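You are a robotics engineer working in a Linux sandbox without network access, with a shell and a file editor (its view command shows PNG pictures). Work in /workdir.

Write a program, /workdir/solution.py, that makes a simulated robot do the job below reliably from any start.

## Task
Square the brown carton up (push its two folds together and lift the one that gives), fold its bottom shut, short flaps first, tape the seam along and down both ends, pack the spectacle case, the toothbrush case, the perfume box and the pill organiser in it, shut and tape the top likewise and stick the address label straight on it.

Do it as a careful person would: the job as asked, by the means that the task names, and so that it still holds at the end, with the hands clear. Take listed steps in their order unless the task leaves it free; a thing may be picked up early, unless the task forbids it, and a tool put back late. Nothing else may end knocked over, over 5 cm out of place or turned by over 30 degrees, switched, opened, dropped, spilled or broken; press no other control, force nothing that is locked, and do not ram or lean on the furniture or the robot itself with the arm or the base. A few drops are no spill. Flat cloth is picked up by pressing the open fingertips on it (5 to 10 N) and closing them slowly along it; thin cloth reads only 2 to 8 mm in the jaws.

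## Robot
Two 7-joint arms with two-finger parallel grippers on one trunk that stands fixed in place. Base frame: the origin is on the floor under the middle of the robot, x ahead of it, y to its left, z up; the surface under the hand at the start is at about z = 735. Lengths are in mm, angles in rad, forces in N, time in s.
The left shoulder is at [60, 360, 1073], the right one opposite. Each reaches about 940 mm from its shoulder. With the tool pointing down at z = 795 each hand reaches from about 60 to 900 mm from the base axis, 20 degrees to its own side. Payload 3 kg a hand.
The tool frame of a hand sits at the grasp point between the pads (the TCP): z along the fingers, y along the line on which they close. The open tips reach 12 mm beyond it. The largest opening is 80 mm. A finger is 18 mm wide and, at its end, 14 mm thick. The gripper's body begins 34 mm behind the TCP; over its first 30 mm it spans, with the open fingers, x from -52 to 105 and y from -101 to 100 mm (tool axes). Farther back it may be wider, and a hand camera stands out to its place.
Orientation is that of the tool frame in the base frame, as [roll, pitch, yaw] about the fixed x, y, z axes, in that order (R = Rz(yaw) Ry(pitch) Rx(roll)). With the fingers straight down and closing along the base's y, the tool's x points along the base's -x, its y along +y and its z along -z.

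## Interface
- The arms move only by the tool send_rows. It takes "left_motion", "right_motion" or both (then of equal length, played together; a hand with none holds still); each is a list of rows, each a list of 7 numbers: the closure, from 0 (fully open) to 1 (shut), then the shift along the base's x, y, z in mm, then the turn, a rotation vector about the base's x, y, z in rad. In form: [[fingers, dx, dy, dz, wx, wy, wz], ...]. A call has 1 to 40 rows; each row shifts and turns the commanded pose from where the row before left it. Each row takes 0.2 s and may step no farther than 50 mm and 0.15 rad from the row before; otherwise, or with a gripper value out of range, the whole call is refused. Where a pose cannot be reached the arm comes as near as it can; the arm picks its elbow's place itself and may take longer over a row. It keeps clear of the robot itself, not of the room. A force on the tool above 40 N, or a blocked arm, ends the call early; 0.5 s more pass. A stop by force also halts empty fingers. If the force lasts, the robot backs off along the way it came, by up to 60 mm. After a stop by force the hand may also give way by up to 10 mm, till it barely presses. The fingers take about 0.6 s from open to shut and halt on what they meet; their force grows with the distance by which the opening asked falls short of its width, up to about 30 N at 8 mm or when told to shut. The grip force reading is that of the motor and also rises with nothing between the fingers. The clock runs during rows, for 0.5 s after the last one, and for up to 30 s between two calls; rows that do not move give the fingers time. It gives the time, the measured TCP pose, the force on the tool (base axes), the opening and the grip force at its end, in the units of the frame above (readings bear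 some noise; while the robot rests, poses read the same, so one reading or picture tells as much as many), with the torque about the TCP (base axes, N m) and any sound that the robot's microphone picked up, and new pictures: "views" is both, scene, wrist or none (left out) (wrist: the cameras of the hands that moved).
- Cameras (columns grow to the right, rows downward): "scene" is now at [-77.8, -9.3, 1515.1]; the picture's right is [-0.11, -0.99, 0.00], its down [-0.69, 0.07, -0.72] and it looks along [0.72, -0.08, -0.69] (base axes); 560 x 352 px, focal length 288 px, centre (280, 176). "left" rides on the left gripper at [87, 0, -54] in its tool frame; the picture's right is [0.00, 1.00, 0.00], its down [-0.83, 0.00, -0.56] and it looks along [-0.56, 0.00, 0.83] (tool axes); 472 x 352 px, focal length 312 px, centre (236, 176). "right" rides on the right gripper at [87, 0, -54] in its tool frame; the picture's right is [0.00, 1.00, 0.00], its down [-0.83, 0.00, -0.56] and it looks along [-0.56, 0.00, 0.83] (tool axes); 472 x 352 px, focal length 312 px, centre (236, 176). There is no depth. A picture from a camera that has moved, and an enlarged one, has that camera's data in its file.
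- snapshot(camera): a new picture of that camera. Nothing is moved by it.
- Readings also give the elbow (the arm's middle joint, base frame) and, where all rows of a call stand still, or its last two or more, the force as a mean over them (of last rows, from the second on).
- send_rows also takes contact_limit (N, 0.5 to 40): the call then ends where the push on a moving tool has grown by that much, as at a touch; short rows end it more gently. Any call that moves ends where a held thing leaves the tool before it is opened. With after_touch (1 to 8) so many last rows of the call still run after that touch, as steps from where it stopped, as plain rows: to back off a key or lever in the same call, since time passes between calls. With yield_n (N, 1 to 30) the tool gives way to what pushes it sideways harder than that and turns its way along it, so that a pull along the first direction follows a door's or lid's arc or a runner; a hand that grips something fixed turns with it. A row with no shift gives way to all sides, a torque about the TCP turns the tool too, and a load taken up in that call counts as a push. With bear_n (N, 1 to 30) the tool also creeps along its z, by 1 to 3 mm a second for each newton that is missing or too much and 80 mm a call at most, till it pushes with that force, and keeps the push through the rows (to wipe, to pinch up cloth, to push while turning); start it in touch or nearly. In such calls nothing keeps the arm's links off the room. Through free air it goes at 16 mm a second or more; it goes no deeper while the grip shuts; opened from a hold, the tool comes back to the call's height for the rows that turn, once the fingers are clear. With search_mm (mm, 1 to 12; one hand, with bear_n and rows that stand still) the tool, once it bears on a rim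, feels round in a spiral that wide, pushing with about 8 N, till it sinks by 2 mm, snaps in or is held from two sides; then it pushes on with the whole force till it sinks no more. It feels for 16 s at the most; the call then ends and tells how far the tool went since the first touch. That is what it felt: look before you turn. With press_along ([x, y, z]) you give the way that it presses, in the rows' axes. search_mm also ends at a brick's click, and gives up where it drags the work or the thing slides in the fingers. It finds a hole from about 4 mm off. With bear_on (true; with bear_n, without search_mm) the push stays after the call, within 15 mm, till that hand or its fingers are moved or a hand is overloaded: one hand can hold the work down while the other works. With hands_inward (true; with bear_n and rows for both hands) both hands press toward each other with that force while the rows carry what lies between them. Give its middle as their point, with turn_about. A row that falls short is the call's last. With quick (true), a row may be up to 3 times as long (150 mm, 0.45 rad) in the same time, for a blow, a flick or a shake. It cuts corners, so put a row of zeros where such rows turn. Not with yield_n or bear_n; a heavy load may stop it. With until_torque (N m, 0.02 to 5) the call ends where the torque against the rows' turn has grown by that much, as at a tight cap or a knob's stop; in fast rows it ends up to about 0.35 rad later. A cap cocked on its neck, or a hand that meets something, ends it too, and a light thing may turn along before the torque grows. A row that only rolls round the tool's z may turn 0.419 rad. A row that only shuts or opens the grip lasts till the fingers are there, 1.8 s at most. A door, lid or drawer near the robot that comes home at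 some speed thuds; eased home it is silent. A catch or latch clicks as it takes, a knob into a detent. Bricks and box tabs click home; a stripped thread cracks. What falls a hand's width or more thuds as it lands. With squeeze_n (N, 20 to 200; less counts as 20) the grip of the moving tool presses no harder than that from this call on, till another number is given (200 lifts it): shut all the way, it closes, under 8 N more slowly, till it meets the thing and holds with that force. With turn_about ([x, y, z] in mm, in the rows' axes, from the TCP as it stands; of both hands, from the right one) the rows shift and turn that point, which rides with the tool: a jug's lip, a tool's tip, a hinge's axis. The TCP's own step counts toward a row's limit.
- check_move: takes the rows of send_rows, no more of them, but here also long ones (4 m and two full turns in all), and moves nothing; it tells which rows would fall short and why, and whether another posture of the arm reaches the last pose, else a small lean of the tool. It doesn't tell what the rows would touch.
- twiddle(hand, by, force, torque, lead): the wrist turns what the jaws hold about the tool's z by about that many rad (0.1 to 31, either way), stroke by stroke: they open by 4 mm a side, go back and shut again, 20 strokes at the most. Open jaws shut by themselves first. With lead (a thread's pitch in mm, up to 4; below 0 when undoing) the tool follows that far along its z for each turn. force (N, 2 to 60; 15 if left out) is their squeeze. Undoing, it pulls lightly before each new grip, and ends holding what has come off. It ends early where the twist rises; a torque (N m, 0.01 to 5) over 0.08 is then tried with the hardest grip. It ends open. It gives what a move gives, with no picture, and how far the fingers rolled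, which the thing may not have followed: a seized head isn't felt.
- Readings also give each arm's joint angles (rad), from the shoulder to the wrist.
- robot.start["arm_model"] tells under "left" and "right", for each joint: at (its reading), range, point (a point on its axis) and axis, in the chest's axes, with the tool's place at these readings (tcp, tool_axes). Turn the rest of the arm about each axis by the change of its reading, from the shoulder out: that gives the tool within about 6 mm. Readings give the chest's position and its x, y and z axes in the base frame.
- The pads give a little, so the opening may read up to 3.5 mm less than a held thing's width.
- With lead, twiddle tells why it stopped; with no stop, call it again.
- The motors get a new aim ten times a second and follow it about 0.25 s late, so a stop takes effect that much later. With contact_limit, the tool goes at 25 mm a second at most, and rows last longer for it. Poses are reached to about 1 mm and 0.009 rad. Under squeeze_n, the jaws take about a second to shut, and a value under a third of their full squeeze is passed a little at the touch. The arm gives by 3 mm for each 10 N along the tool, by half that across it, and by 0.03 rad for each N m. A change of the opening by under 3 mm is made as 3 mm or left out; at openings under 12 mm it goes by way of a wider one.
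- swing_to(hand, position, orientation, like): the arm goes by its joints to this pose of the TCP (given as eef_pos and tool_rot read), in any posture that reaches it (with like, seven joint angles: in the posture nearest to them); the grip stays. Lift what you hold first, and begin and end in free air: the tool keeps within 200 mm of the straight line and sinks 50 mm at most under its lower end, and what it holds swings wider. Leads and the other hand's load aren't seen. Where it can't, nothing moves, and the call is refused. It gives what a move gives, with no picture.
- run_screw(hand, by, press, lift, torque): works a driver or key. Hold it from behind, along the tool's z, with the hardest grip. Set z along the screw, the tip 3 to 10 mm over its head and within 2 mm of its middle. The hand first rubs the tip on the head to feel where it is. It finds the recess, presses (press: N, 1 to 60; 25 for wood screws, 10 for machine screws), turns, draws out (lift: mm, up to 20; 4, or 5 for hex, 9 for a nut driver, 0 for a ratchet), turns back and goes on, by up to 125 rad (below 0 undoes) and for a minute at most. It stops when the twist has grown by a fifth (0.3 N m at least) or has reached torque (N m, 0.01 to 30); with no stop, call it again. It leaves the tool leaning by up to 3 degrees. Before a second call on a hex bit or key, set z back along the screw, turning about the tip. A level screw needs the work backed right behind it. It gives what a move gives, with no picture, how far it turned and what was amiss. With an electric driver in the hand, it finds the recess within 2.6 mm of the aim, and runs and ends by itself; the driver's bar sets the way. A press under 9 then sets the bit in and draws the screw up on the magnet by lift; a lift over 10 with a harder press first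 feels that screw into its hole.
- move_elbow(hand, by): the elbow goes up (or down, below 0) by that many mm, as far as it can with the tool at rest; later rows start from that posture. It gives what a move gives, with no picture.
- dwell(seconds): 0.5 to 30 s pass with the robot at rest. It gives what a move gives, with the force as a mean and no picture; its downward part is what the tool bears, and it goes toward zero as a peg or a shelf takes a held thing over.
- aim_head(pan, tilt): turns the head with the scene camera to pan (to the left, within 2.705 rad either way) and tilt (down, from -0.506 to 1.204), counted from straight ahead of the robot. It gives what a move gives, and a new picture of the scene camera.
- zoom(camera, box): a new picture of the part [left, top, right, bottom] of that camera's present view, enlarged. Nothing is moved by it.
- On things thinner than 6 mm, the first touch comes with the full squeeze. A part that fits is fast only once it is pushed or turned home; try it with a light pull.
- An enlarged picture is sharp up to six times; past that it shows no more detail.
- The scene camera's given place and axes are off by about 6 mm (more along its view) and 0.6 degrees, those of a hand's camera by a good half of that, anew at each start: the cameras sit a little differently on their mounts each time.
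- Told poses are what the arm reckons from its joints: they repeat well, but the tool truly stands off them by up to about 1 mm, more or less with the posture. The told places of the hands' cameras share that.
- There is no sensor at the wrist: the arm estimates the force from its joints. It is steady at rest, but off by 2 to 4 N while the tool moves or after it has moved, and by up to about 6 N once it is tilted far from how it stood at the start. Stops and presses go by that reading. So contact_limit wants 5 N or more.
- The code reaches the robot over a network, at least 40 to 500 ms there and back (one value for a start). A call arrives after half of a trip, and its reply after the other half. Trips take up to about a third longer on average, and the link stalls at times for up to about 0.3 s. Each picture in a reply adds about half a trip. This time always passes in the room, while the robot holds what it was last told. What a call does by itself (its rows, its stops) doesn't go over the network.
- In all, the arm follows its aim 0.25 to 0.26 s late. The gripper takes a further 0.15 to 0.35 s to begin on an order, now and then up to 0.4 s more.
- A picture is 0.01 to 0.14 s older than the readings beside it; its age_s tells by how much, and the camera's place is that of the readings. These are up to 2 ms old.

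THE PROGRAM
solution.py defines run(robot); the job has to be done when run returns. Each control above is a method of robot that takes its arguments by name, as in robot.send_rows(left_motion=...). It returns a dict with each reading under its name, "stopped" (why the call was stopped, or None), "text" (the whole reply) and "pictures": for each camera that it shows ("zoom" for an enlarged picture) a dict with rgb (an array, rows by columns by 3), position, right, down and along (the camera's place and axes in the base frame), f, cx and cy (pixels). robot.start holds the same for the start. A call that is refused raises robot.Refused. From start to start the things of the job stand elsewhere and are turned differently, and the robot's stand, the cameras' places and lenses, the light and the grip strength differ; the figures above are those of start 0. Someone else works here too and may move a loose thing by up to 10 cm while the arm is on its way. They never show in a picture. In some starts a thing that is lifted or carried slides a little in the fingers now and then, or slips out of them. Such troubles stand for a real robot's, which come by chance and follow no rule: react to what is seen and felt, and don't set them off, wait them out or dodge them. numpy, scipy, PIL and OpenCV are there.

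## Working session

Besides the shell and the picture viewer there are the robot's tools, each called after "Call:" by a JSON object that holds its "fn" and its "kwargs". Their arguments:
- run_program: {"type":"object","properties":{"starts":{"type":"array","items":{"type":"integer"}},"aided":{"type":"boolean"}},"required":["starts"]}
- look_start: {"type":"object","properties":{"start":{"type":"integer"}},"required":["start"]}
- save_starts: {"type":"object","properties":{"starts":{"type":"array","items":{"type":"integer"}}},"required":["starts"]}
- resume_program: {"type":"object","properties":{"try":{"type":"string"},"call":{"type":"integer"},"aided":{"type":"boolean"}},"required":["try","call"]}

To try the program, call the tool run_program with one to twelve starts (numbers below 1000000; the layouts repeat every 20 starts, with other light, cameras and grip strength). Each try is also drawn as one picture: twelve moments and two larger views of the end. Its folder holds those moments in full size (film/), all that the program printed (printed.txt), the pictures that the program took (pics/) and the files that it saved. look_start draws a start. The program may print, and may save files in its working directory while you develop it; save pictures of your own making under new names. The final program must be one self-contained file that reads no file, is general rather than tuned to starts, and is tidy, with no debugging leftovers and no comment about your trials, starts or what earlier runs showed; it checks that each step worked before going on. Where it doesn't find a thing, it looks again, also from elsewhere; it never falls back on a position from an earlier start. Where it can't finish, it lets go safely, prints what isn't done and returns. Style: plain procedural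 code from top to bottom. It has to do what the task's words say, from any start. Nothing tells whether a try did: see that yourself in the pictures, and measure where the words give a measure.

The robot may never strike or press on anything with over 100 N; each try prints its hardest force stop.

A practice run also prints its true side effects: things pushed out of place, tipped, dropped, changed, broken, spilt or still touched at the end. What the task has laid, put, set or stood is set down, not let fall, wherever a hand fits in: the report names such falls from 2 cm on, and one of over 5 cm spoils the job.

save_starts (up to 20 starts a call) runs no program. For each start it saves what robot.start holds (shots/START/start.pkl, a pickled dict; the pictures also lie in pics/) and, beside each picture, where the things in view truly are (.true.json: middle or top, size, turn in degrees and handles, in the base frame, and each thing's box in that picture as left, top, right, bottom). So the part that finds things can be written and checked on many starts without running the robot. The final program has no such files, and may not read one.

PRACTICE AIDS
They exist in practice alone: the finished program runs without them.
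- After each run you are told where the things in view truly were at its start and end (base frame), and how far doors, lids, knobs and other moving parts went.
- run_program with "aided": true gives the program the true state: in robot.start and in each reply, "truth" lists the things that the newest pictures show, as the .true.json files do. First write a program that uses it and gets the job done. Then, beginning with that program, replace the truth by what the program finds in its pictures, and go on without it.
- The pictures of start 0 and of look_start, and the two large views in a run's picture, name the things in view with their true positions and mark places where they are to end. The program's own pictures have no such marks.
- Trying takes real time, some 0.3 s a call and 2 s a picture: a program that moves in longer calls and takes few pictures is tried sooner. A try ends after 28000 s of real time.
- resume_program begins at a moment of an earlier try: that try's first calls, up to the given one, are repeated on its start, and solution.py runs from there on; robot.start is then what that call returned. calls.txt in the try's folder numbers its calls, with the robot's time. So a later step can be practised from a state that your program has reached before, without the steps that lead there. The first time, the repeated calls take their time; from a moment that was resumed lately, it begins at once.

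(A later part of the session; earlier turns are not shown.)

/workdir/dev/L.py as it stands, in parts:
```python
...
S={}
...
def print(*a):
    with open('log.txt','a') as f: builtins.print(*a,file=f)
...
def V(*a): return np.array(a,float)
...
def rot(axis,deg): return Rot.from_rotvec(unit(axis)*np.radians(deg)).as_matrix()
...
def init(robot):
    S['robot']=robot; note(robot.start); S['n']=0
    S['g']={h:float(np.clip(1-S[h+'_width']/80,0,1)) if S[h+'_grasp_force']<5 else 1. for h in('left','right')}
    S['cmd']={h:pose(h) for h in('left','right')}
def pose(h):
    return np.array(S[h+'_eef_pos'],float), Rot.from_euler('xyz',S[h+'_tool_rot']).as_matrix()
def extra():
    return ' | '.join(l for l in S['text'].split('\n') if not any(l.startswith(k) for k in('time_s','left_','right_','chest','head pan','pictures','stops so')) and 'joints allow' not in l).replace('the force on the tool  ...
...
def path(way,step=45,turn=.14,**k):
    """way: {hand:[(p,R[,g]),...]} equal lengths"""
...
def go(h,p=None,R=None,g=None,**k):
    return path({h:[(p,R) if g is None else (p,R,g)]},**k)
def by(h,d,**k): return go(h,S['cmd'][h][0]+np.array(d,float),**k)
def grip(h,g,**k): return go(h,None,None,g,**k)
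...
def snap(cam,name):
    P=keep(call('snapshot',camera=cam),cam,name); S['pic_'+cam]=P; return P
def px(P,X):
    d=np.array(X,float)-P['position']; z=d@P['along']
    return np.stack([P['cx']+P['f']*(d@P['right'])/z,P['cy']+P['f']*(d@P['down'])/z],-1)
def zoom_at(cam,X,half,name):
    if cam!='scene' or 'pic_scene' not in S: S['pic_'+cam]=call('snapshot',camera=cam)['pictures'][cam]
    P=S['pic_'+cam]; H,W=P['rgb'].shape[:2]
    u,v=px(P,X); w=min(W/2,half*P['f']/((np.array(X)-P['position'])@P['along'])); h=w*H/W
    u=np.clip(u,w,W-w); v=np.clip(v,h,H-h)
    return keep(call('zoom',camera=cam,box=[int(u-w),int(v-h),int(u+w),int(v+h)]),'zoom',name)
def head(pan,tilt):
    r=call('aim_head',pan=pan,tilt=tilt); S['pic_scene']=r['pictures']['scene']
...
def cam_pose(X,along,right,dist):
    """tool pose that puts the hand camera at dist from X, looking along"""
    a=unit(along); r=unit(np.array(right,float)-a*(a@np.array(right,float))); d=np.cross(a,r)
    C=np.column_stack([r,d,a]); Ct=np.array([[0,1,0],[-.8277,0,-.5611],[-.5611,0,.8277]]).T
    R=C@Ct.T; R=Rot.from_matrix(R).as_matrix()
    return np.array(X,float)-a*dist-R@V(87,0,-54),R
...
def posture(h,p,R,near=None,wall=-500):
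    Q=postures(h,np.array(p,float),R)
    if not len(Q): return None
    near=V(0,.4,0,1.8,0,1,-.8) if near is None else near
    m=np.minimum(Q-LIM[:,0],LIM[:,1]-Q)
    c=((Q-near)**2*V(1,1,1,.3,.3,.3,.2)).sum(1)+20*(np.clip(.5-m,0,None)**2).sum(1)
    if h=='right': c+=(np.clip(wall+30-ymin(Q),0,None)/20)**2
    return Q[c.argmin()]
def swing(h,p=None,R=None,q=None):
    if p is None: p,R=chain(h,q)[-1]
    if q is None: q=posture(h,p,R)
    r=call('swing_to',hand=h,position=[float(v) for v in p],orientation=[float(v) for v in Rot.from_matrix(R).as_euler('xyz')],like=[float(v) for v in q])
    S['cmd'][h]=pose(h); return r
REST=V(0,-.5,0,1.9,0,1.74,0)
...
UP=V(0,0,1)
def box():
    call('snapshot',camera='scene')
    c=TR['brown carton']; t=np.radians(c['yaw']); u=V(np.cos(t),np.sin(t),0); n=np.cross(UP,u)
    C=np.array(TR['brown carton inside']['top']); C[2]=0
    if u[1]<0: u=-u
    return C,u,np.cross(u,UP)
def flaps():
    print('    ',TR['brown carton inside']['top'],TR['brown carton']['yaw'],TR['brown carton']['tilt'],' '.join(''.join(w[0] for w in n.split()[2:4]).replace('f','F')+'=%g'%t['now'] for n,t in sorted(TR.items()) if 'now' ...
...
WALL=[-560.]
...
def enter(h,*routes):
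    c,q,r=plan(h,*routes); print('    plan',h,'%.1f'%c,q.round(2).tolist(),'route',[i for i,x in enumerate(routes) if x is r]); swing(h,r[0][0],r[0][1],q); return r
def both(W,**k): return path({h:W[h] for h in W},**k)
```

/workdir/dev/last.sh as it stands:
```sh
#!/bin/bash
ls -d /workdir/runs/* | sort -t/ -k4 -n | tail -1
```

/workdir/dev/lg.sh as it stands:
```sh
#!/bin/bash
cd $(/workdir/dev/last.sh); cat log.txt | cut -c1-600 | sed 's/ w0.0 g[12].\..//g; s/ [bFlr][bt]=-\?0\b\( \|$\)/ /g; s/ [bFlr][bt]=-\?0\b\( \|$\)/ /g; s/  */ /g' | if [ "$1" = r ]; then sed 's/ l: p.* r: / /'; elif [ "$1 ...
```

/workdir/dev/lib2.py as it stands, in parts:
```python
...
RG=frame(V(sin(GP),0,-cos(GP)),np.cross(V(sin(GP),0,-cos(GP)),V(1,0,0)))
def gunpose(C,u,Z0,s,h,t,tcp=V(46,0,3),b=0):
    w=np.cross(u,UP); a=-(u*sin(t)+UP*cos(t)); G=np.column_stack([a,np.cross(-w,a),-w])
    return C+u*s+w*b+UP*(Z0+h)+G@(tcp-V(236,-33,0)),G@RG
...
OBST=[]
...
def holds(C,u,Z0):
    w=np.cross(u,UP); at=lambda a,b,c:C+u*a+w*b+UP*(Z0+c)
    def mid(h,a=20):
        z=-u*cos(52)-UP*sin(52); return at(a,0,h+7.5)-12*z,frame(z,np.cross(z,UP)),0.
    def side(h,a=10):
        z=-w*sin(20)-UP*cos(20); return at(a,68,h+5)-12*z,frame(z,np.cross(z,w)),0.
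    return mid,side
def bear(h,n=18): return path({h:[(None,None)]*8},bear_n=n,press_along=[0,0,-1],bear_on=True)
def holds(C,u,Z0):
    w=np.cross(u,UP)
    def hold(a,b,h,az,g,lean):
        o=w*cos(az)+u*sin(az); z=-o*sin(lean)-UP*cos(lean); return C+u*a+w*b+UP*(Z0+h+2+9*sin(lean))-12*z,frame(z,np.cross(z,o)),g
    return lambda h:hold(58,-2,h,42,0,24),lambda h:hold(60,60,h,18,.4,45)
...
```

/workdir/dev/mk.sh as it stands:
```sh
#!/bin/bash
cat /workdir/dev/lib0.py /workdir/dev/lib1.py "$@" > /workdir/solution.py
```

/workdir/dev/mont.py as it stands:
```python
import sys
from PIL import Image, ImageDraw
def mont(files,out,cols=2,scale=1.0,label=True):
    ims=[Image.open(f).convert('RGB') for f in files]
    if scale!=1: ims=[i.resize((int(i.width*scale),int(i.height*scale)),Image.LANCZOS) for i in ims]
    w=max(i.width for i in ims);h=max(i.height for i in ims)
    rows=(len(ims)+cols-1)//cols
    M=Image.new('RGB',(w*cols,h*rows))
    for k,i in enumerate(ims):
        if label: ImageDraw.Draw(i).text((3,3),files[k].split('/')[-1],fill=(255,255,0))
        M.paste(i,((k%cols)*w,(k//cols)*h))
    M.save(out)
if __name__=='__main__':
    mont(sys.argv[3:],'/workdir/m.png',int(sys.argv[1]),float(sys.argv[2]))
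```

Call:
{"fn": "resume_program", "kwargs": {"try": "039_start14", "call": 102, "aided": true}}

```text
start 14: the program ran to its end; ended at 321 s after 41 calls; force stops 1, the hardest at 48 N; side effects: none; picture: runs/047_start14/film.png
truly, at the start (base frame, mm): brown carton middle [713.0, -28.0, 737.0], turned -93.0 degrees; spectacle case middle [615.0, 276.0, 752.0], turned 95.0 degrees; brown carton inside top [668.0, -26.0, 823.0], turned -93.0 degrees; toothbrush case middle [673.0, -465.0, 748.0], turned -82.0 degrees; perfume box middle [703.0, 228.0, 753.0], turned -72.0 degrees; pill organiser middle [591.0, -396.0, 746.0], turned 77.0 degrees; address label middle [814.0, 200.0, 810.0], turned -93.0 degrees; brown carton back bottom flap middle [611.0, -193.0, 747.0], turned to 0.0 degrees (shut 90.0, open 0.0); brown carton back wall middle [705.0, -197.0, 747.0], turned to 178.0 degrees (shut 90.0, open 0.0); label feeder middle [840.0, 199.0, 772.0], turned -93.0 degrees; brown carton left bottom flap middle [625.0, 12.0, 744.0], turned to 0.0 degrees (shut 90.0, open 0.0); brown carton front bottom flap middle [619.0, -23.0, 737.0], turned to 0.0 degrees (shut 90.0, open 0.0); brown carton left wall middle [714.0, 7.0, 744.0], turned to 2.0 degrees (shut 90.0, open 0.0); brown carton back top flap middle [798.0, -202.0, 747.0], turned to 0.0 degrees (shut 90.0, open 0.0); brown carton left top flap middle [804.0, 3.0, 744.0], turned to 0.0 degrees (shut 90.0, open 0.0); brown carton front top flap middle [806.0, -32.0, 737.0], turned to 0.0 degrees (shut 90.0, open 0.0)
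truly, at the end (base frame, mm): brown carton middle [631.0, -7.0, 871.0], turned -71.0 degrees; toothbrush case middle [673.0, -465.0, 748.0], turned -82.0 degrees; perfume box middle [703.0, 228.0, 753.0], turned -72.0 degrees; pill organiser middle [591.0, -396.0, 746.0], turned 77.0 degrees; address label middle [814.0, 200.0, 810.0], turned -93.0 degrees; brown carton right wall middle [753.0, -97.0, 871.0], turned to 87.8 degrees (shut 90.0, open 0.0); brown carton right bottom flap middle [741.0, -56.0, 919.0], turned to 88.9 degrees (shut 90.0, open 0.0); brown carton left wall middle [675.0, 133.0, 871.0], turned to 87.8 degrees (shut 90.0, open 0.0); brown carton left bottom flap middle [687.0, 92.0, 919.0], turned to 88.9 degrees (shut 90.0, open 0.0); brown carton left top flap middle [675.0, 133.0, 782.0], turned to 1.3 degrees (shut 90.0, open 0.0); brown carton front bottom flap middle [664.0, 4.0, 948.0], turned to 53.2 degrees (shut 90.0, open 0.0); brown carton back bottom flap middle [764.0, 32.0, 948.0], turned to 53.1 degrees (shut 90.0, open 0.0); brown carton right top flap middle [753.0, -97.0, 782.0], turned to 0.1 degrees (shut 90.0, open 0.0); brown carton front top flap middle [631.0, -7.0, 778.0], turned to 0.4 degrees (shut 90.0, open 0.0); brown carton back wall middle [797.0, 43.0, 871.0], turned to 92.2 degrees (shut 90.0, open 0.0); brown carton back top flap middle [796.0, 43.0, 778.0], turned to 1.8 degrees (shut 90.0, open 0.0)
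truly, parts that move: brown carton back bottom flap turns from 90 (shut) to 0 (open) degrees: 0 at the start, 0 to 90.3 on the way, 53.1 at the end; brown carton back wall turns from 90 (shut) to 0 (open) degrees: 178 at the start, 90 to 178 on the way, 92.2 at the end; brown carton left bottom flap turns from 90 (shut) to 0 (open) degrees: 0 at the start, 0 to 90 on the way, 88.9 at the end; brown carton front bottom flap turns from 90 (shut) to 0 (open) degrees: 0 at the start, 0 to 90.3 on the way, 53.2 at the end; brown carton left wall turns from 90 (shut) to 0 (open) degrees: 2 at the start, 2 to 90 on the way, 87.8 at the end; brown carton back top flap turns from 90 (shut) to 0 (open) degrees: 0 at the start, 0 to 1.8 on the way, 1.8 at the end; brown carton left top flap turns from 90 (shut) to 0 (open) degrees: 0 at the start, 0 to 1.3 on the way, 1.3 at the end; brown carton front top flap turns from 90 (shut) to 0 (open) degrees: 0 at the start, 0 to 0.4 on the way, 0.4 at the end
```

```bash
cd /workdir; dev/lg.sh r; d=$(dev/last.sh); rm -f m.png; python3 dev/mont.py 3 .9 $d/a?.png
```

```text
(-160, 70, 0) roller -160.5 71 F 2.1 -3.7 T -0.19 w 22.1 g 19.4 
 q r [1.34, 0.67, -1.46, 1.83, 1.85, 0.87, -1.52] ymin -385
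(-150, -55, 0) roller -151.0 -55 F 0.7 -1.7 T -0.05 w 22.1 g 19.2 
(-140, -55, 0) roller -140.5 -55 F -0.5 -3.2 T -0.13 w 22.1 g 19.1 
(-132, -55, 0) roller -136.5 -55 F -3.5 -2.6 T -0.59 w 22.1 g 19.0 
(-129, -55, 0) roller -134.6 -55 F -4.1 -3.6 T -0.71 w 22.1 g 20.1 
(-126, -55, 0) roller -132.2 -56 F -4.1 -3.8 T -0.67 w 22.4 g 20.4 
(-126, -30, 0) roller -130.7 -30 F -2.0 -4.8 T -0.76 w 22.4 g 20.5 
(-126, -5, 0) roller -130.3 -6 F -1.9 -4.2 T -0.74 w 22.4 g 20.6 
(-110, 11, 0) roller -115.9 12 F -5.8 1.5 T -0.75 w 23.1 g 19.6 heard: rip
(-60, 11, 0) roller -68.3 12 F -6.7 1.0 T -1.02 w 29.0 g 20.9 
[15] STOPPED send_rows t=272.1 p[ 715.9 -131.5 1122.2] F[-0.8 -3.6 -1.6] w23.1 g16.2 stopped in row 6 (left hand): the force on the tool passed its limit at 48 N (the readings are from after the stop); the commanded pose is now the measured one
(115, 11, 38) roller 113.7 11 F 2.4 -1.2 T 0.20 w 22.1 g 18.8 
(127, 0, 50) roller 126.0 -0 F -0.9 -0.1 T 0.26 w 22.1 g 18.6 
(126, -20, 50) roller 124.9 -21 F 0.5 -1.6 T 0.20 w 22.1 g 18.9 
(126, -40, 50) roller 125.3 -40 F 2.0 -1.4 T 0.12 w 22.1 g 19.5 
(126, -60, 50) roller 125.4 -61 F 2.0 -0.5 T 0.15 w 22.1 g 19.5 
(131, -60, 47) roller 130.2 -59 F 1.2 -0.5 T 0.14 w 22.1 g 19.2 
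(131, -60, 44) roller 129.7 -61 F 1.3 -1.1 T 0.20 w 22.1 g 18.7 
(131, -60, 41) roller 128.9 -60 F 1.5 -0.7 T 0.19 w 22.1 g 19.6 
(131, -60, 38) roller 128.7 -60 F 1.7 -1.6 T 0.14 w 22.1 g 19.2 
(131, -60, 35) roller 128.7 -61 F 0.9 -2.2 T 0.11 w 22.1 g 19.0 
(155, 40, 48) roller 152.8 40 F 0.8 -2.3 T 0.17 w 22.1 g 19.7 
 G [516.0, 114.0, 1088.0] -85.0 75 in tool: centre [ 58.9 -16. 4.9] handle [-34.7 0.6 -3.8] T [0.16, 0.06, -0.04]
 q r [2.21, 1.28, -1.47, 2.0, 1.22, 0.11, -0.77] ymin -255
 plan right 0.8 [0.1, 0.71, -0.26, 1.12, -0.33, 1.26, -1.62] route [0]
[33] down t=310.9 p[ 811.8 -491.6 764.8] F[ 2.3 1.8 -1.2] w22.1 g19.1 stopped in row 9 (right hand): TOUCH
 [713.0, 21.0, 916.0] -71.0 90 bb=53.1 bt=1.8 bw=92.2 Fb=53.2 lb=88.9 lt=1.3 lw=87.8 rb=88.9 rw=87.8
```

View /workdir/m.png

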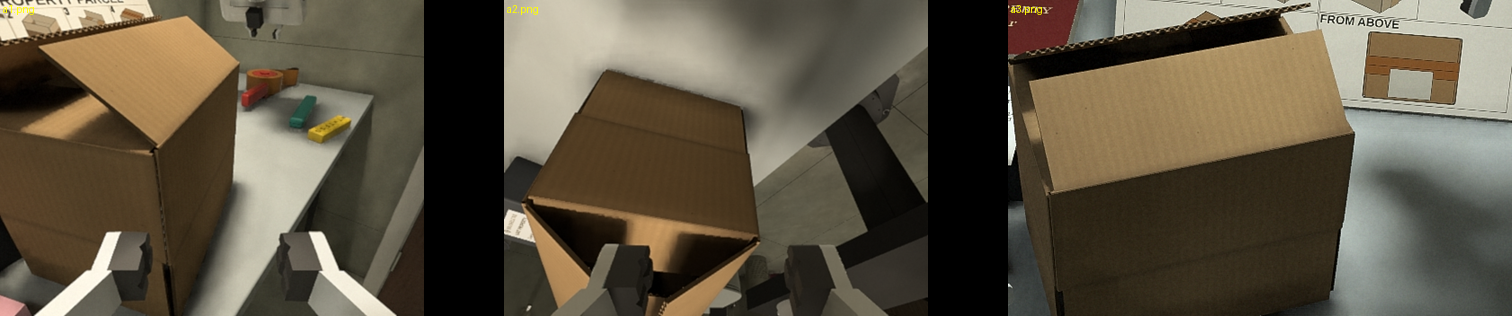

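```bash
cd /workdir; cat > dev/e32.py <<'E'
def run(robot):
    init(robot)
    both({h:[(None,None,1.)]*8 for h in('left','right')}); a=[S['left_grasp_force'],S['right_grasp_force'],S['right_width']]
    both({h:[(None,None,1.)]*8 for h in('left','right')},squeeze_n=100); print(a,S['left_grasp_force'],S['right_grasp_force'])
E
dev/mk.sh dev/lib2.py dev/e32.py; grep -ho "w[0-9.]* g[1-9][0-9]\.[0-9]" runs/00[3-9]*/log.txt runs/01*/log.txt 2>/dev/null | sort | uniq -c | sort -rn | head -20; ls runs | tr '\n' ' '
```

```text
     18 w0.0 g16.5
     16 w0.0 g25.1
     15 w0.0 g16.4
     14 w0.0 g24.9
     13 w0.0 g25.3
     13 w0.0 g16.6
     13 w0.0 g16.3
     12 w0.0 g16.7
     11 w0.0 g25.2
     11 w0.0 g25.0
     10 w0.0 g16.8
     10 w0.0 g16.2
      7 w22.1 g32.0
      7 w22.1 g31.8
      7 w0.0 g24.8
      7 w0.0 g17.0
      6 w0.0 g24.7
      6 w0.0 g16.1
      5 w22.1 g31.9
      5 w22.1 g31.5
002_start1 003_start16 004_start16 005_start16 006_start16 007_start16 008_start16 009_start16 010_start16 011_start14 012_start14 013_start16 014_start14 014_start16 015_start14 016_start14 017_start14 018_start14 019_start14 020_start14 021_start14 022_start14 023_start14 024_start14 025_start14 026_start14 027_start14 028_start14 029_start14 030_start14 031_start14 032_start14 033_start14 034_start14 035_start14 036_start14 037_start14 038_start14 039_start14 040_start14 041_start14 042_start14 043_start14 044_start14 045_start14 046_start4 047_start14 
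```

```bash
cd /workdir; for d in runs/0*; do echo -n "$(basename $d): "; grep -ho "w[0-9.]* g[1-9][0-9]\.[0-9]" $d/log.txt 2>/dev/null | awk '{split($1,a,"w"); split($2,b,"g"); k=int(a[2]); s[k]+=b[2]; n[k]++} END{for(k in s) printf "w%d:%.1f(%d) ",k,s[k]/n[k],n[k]}'; echo; done | grep w[0-9]
```

```text
007_start16: w0:16.5(46) 
008_start16: w0:16.5(22) 
009_start16: w0:16.5(42) 
010_start16: w0:16.4(12) 
011_start14: w0:25.0(48) 
013_start16: w22:20.9(8) 
016_start14: w22:31.9(5) 
017_start14: w0:25.1(9) w22:31.9(9) 
018_start14: w0:25.0(21) w22:31.9(21) 
019_start14: w0:25.3(16) w22:32.0(16) 
025_start14: w3:18.7(8) 
026_start14: w3:19.6(2) 
028_start14: w0:23.7(12) 
031_start14: w18:15.8(1) w19:19.1(2) w22:12.7(2) 
032_start14: w0:23.7(18) 
034_start14: w0:22.6(1) w3:31.8(6) w4:31.9(1) 
035_start14: w0:22.6(2) w3:31.9(6) 
036_start14: w0:25.2(3) 
037_start14: w22:32.1(3) 
038_start14: w22:32.3(1) 
039_start14: w21:32.4(1) w22:31.5(1) 
040_start14: w22:31.7(1) 
042_start14: w22:31.6(1) 
043_start14: w22:31.8(3) 
045_start14: w21:31.6(2) 
047_start14: w22:19.1(1) w23:16.2(1) 
```

```bash
cd /workdir; cat > dev/e32.py <<'E'
def run(robot):
    init(robot); WALL[0]=-600; S['g']['left']=0
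    C,u,v=box(); w=v; tcp=V(45.7,0,.8)
    for n in(60,150,200):
        path({'right':[(None,None,1.)]*8},squeeze_n=n); print(n,S['right_grasp_force'],S['right_width'],extra())
    gp=lambda s,h,t:gunpose(C,u,921.5,s,h,t,tcp)
    by('left',UP*60+w*40); swing('left',q=REST)
    go('right',*gp(-100,120,-10),step=30); p,R=pose('right'); G=R@RG.T; N=p+G@(V(85,0,0)-tcp); snap('right','a0')
    head(-.15,.42); zoom_at('scene',N,130,'a1')
    for i,(al,r) in enumerate([(-u-w*.2,-UP),(-u+w*.6-UP*.1,-UP),(-u-w*.7,-UP)]):
        for rr in(r,-r,w,-w):
            P=cam_pose(N,al,rr,260)
            if posture('left',*P) is not None:
                try: swing('left',*P); zoom_at('left',N,130,'a%d'%(i+2)); break
                except robot.Refused: pass
E
dev/mk.sh dev/lib2.py dev/e32.py
```

```text
(no output)
```

Call:
{"fn": "resume_program", "kwargs": {"try": "039_start14", "call": 102, "aided": true}}

```text
start 14: the program ran to its end; ended at 276 s after 19 calls; force stops 0; side effects: lp gun is still touched; picture: runs/048_start14/film.png
truly, at the start (base frame, mm): brown carton middle [713.0, -28.0, 737.0], turned -93.0 degrees; spectacle case middle [615.0, 276.0, 752.0], turned 95.0 degrees; brown carton inside top [668.0, -26.0, 823.0], turned -93.0 degrees; toothbrush case middle [673.0, -465.0, 748.0], turned -82.0 degrees; perfume box middle [703.0, 228.0, 753.0], turned -72.0 degrees; pill organiser middle [591.0, -396.0, 746.0], turned 77.0 degrees; address label middle [814.0, 200.0, 810.0], turned -93.0 degrees; brown carton back bottom flap middle [611.0, -193.0, 747.0], turned to 0.0 degrees (shut 90.0, open 0.0); brown carton back wall middle [705.0, -197.0, 747.0], turned to 178.0 degrees (shut 90.0, open 0.0); label feeder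 middle [840.0, 199.0, 772.0], turned -93.0 degrees; brown carton left bottom flap middle [625.0, 12.0, 744.0], turned to 0.0 degrees (shut 90.0, open 0.0); brown carton front bottom flap middle [619.0, -23.0, 737.0], turned to 0.0 degrees (shut 90.0, open 0.0); brown carton left wall middle [714.0, 7.0, 744.0], turned to 2.0 degrees (shut 90.0, open 0.0); brown carton back top flap middle [798.0, -202.0, 747.0], turned to 0.0 degrees (shut 90.0, open 0.0); brown carton left top flap middle [804.0, 3.0, 744.0], turned to 0.0 degrees (shut 90.0, open 0.0); brown carton front top flap middle [806.0, -32.0, 737.0], turned to 0.0 degrees (shut 90.0, open 0.0)
truly, at the end (base frame, mm): brown carton middle [604.0, -80.0, 871.0], turned -62.0 degrees; spectacle case middle [615.0, 276.0, 752.0], turned 95.0 degrees; toothbrush case middle [673.0, -465.0, 748.0], turned -82.0 degrees; perfume box middle [703.0, 228.0, 753.0], turned -72.0 degrees; pill organiser middle [591.0, -396.0, 746.0], turned 77.0 degrees; address label middle [814.0, 200.0, 810.0], turned -93.0 degrees; red tape gun middle [762.0, -197.0, 1172.0], turned 132.0 degrees; brown carton back bottom flap middle [728.0, -16.0, 948.0], turned to 52.7 degrees (shut 90.0, open 0.0); brown carton front bottom flap middle [635.0, -64.0, 948.0], turned to 52.7 degrees (shut 90.0, open 0.0); brown carton left bottom flap middle [645.0, 30.0, 920.0], turned to 87.5 degrees (shut 90.0, open 0.0); brown carton right bottom flap middle [718.0, -110.0, 920.0], turned to 87.5 degrees (shut 90.0, open 0.0); brown carton back wall middle [758.0, 0.0, 871.0], turned to 90.1 degrees (shut 90.0, open 0.0); brown carton left wall middle [625.0, 68.0, 871.0], turned to 89.9 degrees (shut 90.0, open 0.0); brown carton left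 top flap middle [625.0, 67.0, 782.0], turned to 1.3 degrees (shut 90.0, open 0.0); brown carton front top flap middle [604.0, -80.0, 778.0], turned to -0.1 degrees (shut 90.0, open 0.0)
truly, parts that move: brown carton back bottom flap turns from 90 (shut) to 0 (open) degrees: 0 at the start, 0 to 90.3 on the way, 52.7 at the end; brown carton back wall turns from 90 (shut) to 0 (open) degrees: 178 at the start, 90 to 178 on the way, 90.1 at the end; brown carton left bottom flap turns from 90 (shut) to 0 (open) degrees: 0 at the start, 0 to 90 on the way, 87.5 at the end; brown carton front bottom flap turns from 90 (shut) to 0 (open) degrees: 0 at the start, 0 to 90.3 on the way, 52.7 at the end; brown carton left wall turns from 90 (shut) to 0 (open) degrees: 2 at the start, 2 to 90 on the way, 89.9 at the end; brown carton back top flap turns from 90 (shut) to 0 (open) degrees: 0 at the start, 0 to 0 on the way, 0 at the end; brown carton left top flap turns from 90 (shut) to 0 (open) degrees: 0 at the start, 0 to 1.3 on the way, 1.3 at the end; brown carton front top flap turns from 90 (shut) to 0 (open) degrees: 0 at the start, -0.1 to 0.1 on the way, -0.1 at the end
```

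```bash
cd /workdir; dev/lg.sh r; d=$(dev/last.sh); rm -f m.png; python3 dev/mont.py 3 .9 $d/a?.png
```

```text
60 32.5 22.1 
150 32.2 22.1 
200 31.9 22.1 
```

View /workdir/m.png

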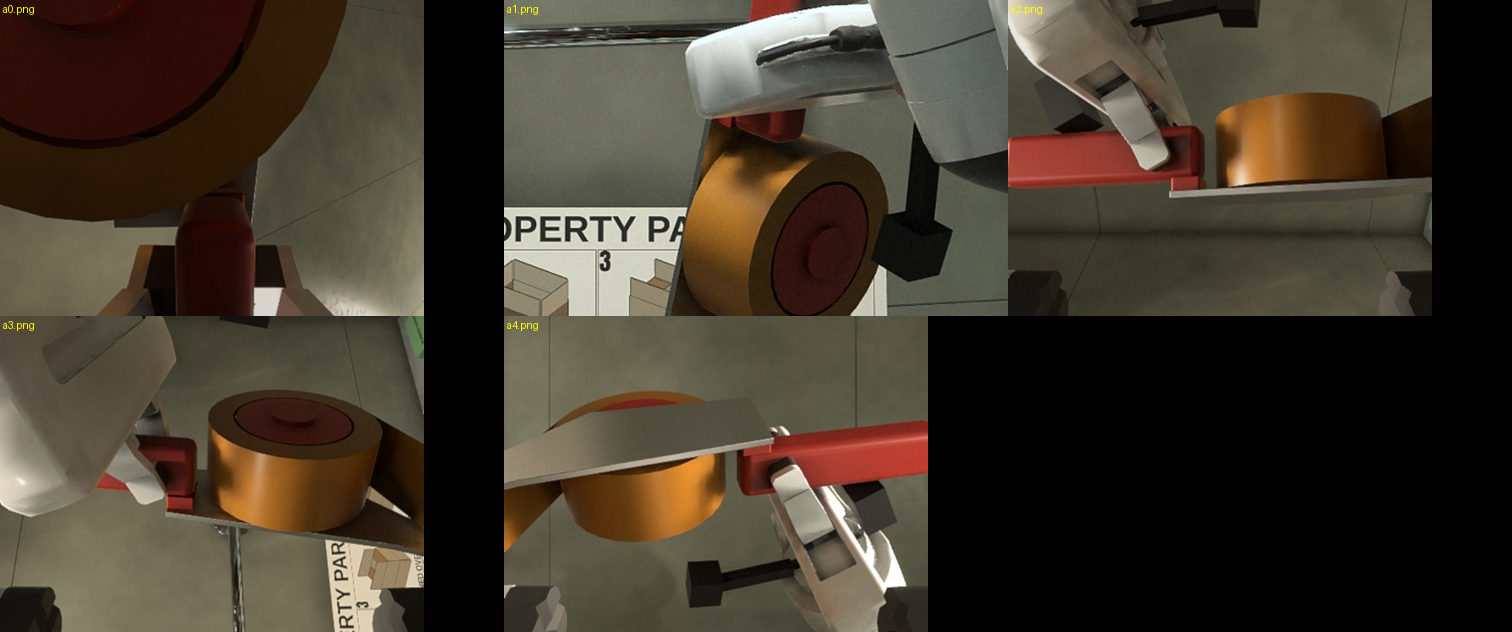

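```bash
cd /workdir; cat >> dev/lib2.py <<'E'
PARK=REST+V(.7,0,0,0,0,0,0)
def walls(C,u,Z0):
    w=np.cross(u,UP); out=[]
    for h,sg,P in(('left',1,cam_pose(C+u*123+UP*(Z0-30),-u-UP*.6,np.cross(-u,UP),220)),('right',-1,cam_pose(C-u*123+UP*(Z0-30),u-UP*1.0,-w,210))):
        swing(h,*P); pic=snap(h,'w'+h); a,b=np.meshgrid(np.linspace(-60,60,180),np.linspace(20,-110,195))
        uv=px(pic,(C+u*123.5*sg+UP*(Z0+1.75)+a[...,None]*w+b[...,None]*UP).reshape(-1,3)).reshape(195,180,2).astype('float32')
        import cv2
        im=cv2.remap(pic['rgb'],uv[...,0],uv[...,1],1); im[30::15,:8]=255; out.append(im)
    Image.fromarray(np.hstack(out)).resize((720,390)).save('walls.png')
E
cat > dev/e33.py <<'E'
def run(robot):
    init(robot); WALL[0]=-600; S['g']['left']=0
    C,u,v=box(); w=v; bear('left'); tcp=V(45.7,0,.8)
    gp=lambda s,h,t:gunpose(C,u,921.5,s,h,t,tcp); mid,side=holds(C,u,921.5)
    def to(*W,quiet=False,**k):
        path({'right':[gp(*x) for x in W]},**{'step':8,'turn':.06,**k})
        p,R=pose('right'); X=p+R@RG.T@(V(236,-33,0)-tcp)-C; F=np.array(S['right_contact_force'])
        if not quiet or 'heard' in S['text']: print(W[-1],'roller %.1f %.0f F %.1f %.1f T %.2f'%(X@u,X[2]-921.5,F@u,F[2],S['right_ft_torque']@np.cross(u,UP)),'w',S['right_width'],extra())
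        return 'snap' in S['text']
    to((-160,70,0),step=20,turn=.12)
    q0=V(1.35,.75,-1.5,1.8,1.86,.91,-1.52); swing('right',*gp(-160,70,0),q0)
    to((-150,-60,0),step=20); to((-140,-60,0))
    for i in range(6): to((-133+i,-60+8*i,0),step=3)
    to((-128,-5,0)); to((-129,7,0),(-124,11,0),(-110,11,0),(-60,11,0))
    by('left',[0,0,35],step=15); path({'left':[side(35),side(3)]},step=25); bear('left')
    to((60,11,15),(115,11,38),step=12); to((123,11,48),(129,7,55),(129,0,55))
    for i in range(1,7): to((129+i,-10*i,55),step=5)
    to((175,-50,50)); to((175,40,50),step=20); to((175,80,50))
    by('left',UP*60+w*40); swing('left',q=PARK)
    G=rot(UP,-87); P=V(809,-446,764)+G@tcp; R=G@RG; OBST.append((C+UP*830,u,V(124,89,95)))
    swing('right',*gp(-160,110,0),q0); enter('right',[(P+UP*300,R),(P,R)])
    go('right',P+UP*12,R,step=25); go('right',P-UP*6,R,contact_limit=6,step=2); grip('right',.4); by('right',UP*150)
    C,u,v=box(); walls(C,u,921.5); flaps()
E
dev/mk.sh dev/lib2.py dev/e33.py
```

```text
(no output)
```

Call:
{"fn": "resume_program", "kwargs": {"try": "039_start14", "call": 102, "aided": true}}

```text
start 14: the program ran to its end; ended at 324 s after 41 calls; force stops 0; side effects: none; picture: runs/049_start14/film.png
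truly, at the start (base frame, mm): brown carton middle [713.0, -28.0, 737.0], turned -93.0 degrees; spectacle case middle [615.0, 276.0, 752.0], turned 95.0 degrees; brown carton inside top [668.0, -26.0, 823.0], turned -93.0 degrees; toothbrush case middle [673.0, -465.0, 748.0], turned -82.0 degrees; perfume box middle [703.0, 228.0, 753.0], turned -72.0 degrees; pill organiser middle [591.0, -396.0, 746.0], turned 77.0 degrees; address label middle [814.0, 200.0, 810.0], turned -93.0 degrees; brown carton back bottom flap middle [611.0, -193.0, 747.0], turned to 0.0 degrees (shut 90.0, open 0.0); brown carton back wall middle [705.0, -197.0, 747.0], turned to 178.0 degrees (shut 90.0, open 0.0); label feeder middle [840.0, 199.0, 772.0], turned -93.0 degrees; brown carton left bottom flap middle [625.0, 12.0, 744.0], turned to 0.0 degrees (shut 90.0, open 0.0); brown carton front bottom flap middle [619.0, -23.0, 737.0], turned to 0.0 degrees (shut 90.0, open 0.0); brown carton left wall middle [714.0, 7.0, 744.0], turned to 2.0 degrees (shut 90.0, open 0.0); brown carton back top flap middle [798.0, -202.0, 747.0], turned to 0.0 degrees (shut 90.0, open 0.0); brown carton left top flap middle [804.0, 3.0, 744.0], turned to 0.0 degrees (shut 90.0, open 0.0); brown carton front top flap middle [806.0, -32.0, 737.0], turned to 0.0 degrees (shut 90.0, open 0.0)
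truly, at the end (base frame, mm): brown carton middle [593.0, -103.0, 871.0], turned -55.0 degrees; spectacle case middle [615.0, 276.0, 752.0], turned 95.0 degrees; brown carton inside top [664.0, -53.0, 916.0], turned -55.0 degrees; toothbrush case middle [673.0, -465.0, 748.0], turned -82.0 degrees; perfume box middle [703.0, 228.0, 753.0], turned -72.0 degrees; pill organiser middle [591.0, -396.0, 746.0], turned 77.0 degrees; address label middle [814.0, 200.0, 810.0], turned -93.0 degrees; brown carton right bottom flap middle [709.0, -118.0, 918.0], turned to 90.0 degrees (shut 90.0, open 0.0); brown carton left wall middle [594.0, 47.0, 871.0], turned to 89.9 degrees (shut 90.0, open 0.0); brown carton right wall middle [734.0, -153.0, 871.0], turned to 89.9 degrees (shut 90.0, open 0.0); brown carton left bottom flap middle [619.0, 11.0, 918.0], turned to 90.0 degrees (shut 90.0, open 0.0); brown carton left top flap middle [595.0, 46.0, 782.0], turned to 1.3 degrees (shut 90.0, open 0.0); brown carton back bottom flap middle [700.0, -28.0, 922.0], turned to 90.3 degrees (shut 90.0, open 0.0); brown carton front bottom flap middle [628.0, -78.0, 922.0], turned to 90.2 degrees (shut 90.0, open 0.0); brown carton right top flap middle [734.0, -153.0, 782.0], turned to 0.1 degrees (shut 90.0, open 0.0); brown carton back wall middle [735.0, -4.0, 871.0], turned to 90.1 degrees (shut 90.0, open 0.0)
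truly, parts that move: brown carton back bottom flap turns from 90 (shut) to 0 (open) degrees: 0 at the start, 0 to 90.3 on the way, 90.3 at the end; brown carton back wall turns from 90 (shut) to 0 (open) degrees: 178 at the start, 90.1 to 178 on the way, 90.1 at the end; brown carton left bottom flap turns from 90 (shut) to 0 (open) degrees: 0 at the start, 0 to 90 on the way, 90 at the end; brown carton front bottom flap turns from 90 (shut) to 0 (open) degrees: 0 at the start, 0 to 90.3 on the way, 90.2 at the end; brown carton left wall turns from 90 (shut) to 0 (open) degrees: 2 at the start, 2 to 89.9 on the way, 89.9 at the end; brown carton back top flap turns from 90 (shut) to 0 (open) degrees: 0 at the start, 0 to 2 on the way, 2 at the end; brown carton left top flap turns from 90 (shut) to 0 (open) degrees: 0 at the start, 0 to 1.3 on the way, 1.3 at the end; brown carton front top flap turns from 90 (shut) to 0 (open) degrees: 0 at the start, -0.2 to 0.1 on the way, -0.2 at the end
```

```bash
cd /workdir; dev/lg.sh r; d=$(dev/last.sh); rm -f m.png; python3 dev/mont.py 3 1 $d/walls.png
```

```text
(-160, 70, 0) roller -160.4 70 F 1.6 -3.6 T -0.31 w 22.1 
(-150, -60, 0) roller -151.3 -60 F 1.9 -3.1 T -0.21 w 22.1 
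(-140, -60, 0) roller -140.8 -61 F -1.0 -4.8 T -0.05 w 22.1 
(-133, -60, 0) roller -136.3 -61 F -3.0 -3.7 T -0.41 w 22.1 
(-132, -52, 0) roller -136.2 -53 F -2.9 -4.0 T -0.54 w 22.1 
(-131, -44, 0) roller -136.1 -44 F -3.3 -3.8 T -0.69 w 22.1 
(-130, -36, 0) roller -136.0 -37 F -4.1 -4.2 T -0.80 w 22.1 
(-129, -28, 0) roller -135.7 -28 F -1.9 -3.9 T -0.86 w 22.1 heard: rip
(-128, -20, 0) roller -135.0 -20 F -4.2 -2.4 T -0.88 w 22.1 
(-128, -5, 0) roller -134.9 -5 F -2.2 -6.1 T -1.07 w 22.1 heard: rip
(-60, 11, 0) roller -59.3 14 F -2.3 6.3 T 0.12 w 22.1 heard: rip, rip
(115, 11, 38) roller 113.7 14 F 0.2 6.0 T -0.58 w 22.1 heard: rip, rip, rip, rip
(129, 0, 55) roller 134.5 -5 F 4.6 -2.5 T 0.64 w 21.8 heard: rip
(130, -10, 55) roller 134.2 -14 F 2.7 -1.4 T 0.53 w 21.8 
(131, -20, 55) roller 134.3 -23 F 3.0 -1.3 T 0.60 w 21.8 
(132, -30, 55) roller 134.0 -32 F 1.1 -0.8 T 0.39 w 21.8 
(133, -40, 55) roller 134.4 -41 F 1.0 0.1 T 0.22 w 22.1 
(134, -50, 55) roller 134.9 -50 F 0.8 0.3 T 0.30 w 22.1 
(135, -60, 55) roller 136.0 -61 F 0.5 0.4 T 0.33 w 22.1 
(175, -50, 50) roller 175.6 -50 F 0.6 -1.6 T 0.10 w 22.1 
(175, 40, 50) roller 175.1 41 F 1.3 -3.2 T 0.14 w 22.1 
(175, 80, 50) roller 175.1 80 F 2.4 -2.0 T 0.23 w 22.1 heard: snap
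 plan right 0.8 [0.1, 0.71, -0.26, 1.12, -0.33, 1.26, -1.62] route [0]
 [664.0, -53.0, 916.0] -55.0 90 bb=90.3 bw=90.1 Fb=90.2 lb=90 lt=1.3 lw=89.9 rb=90 rw=89.9
```

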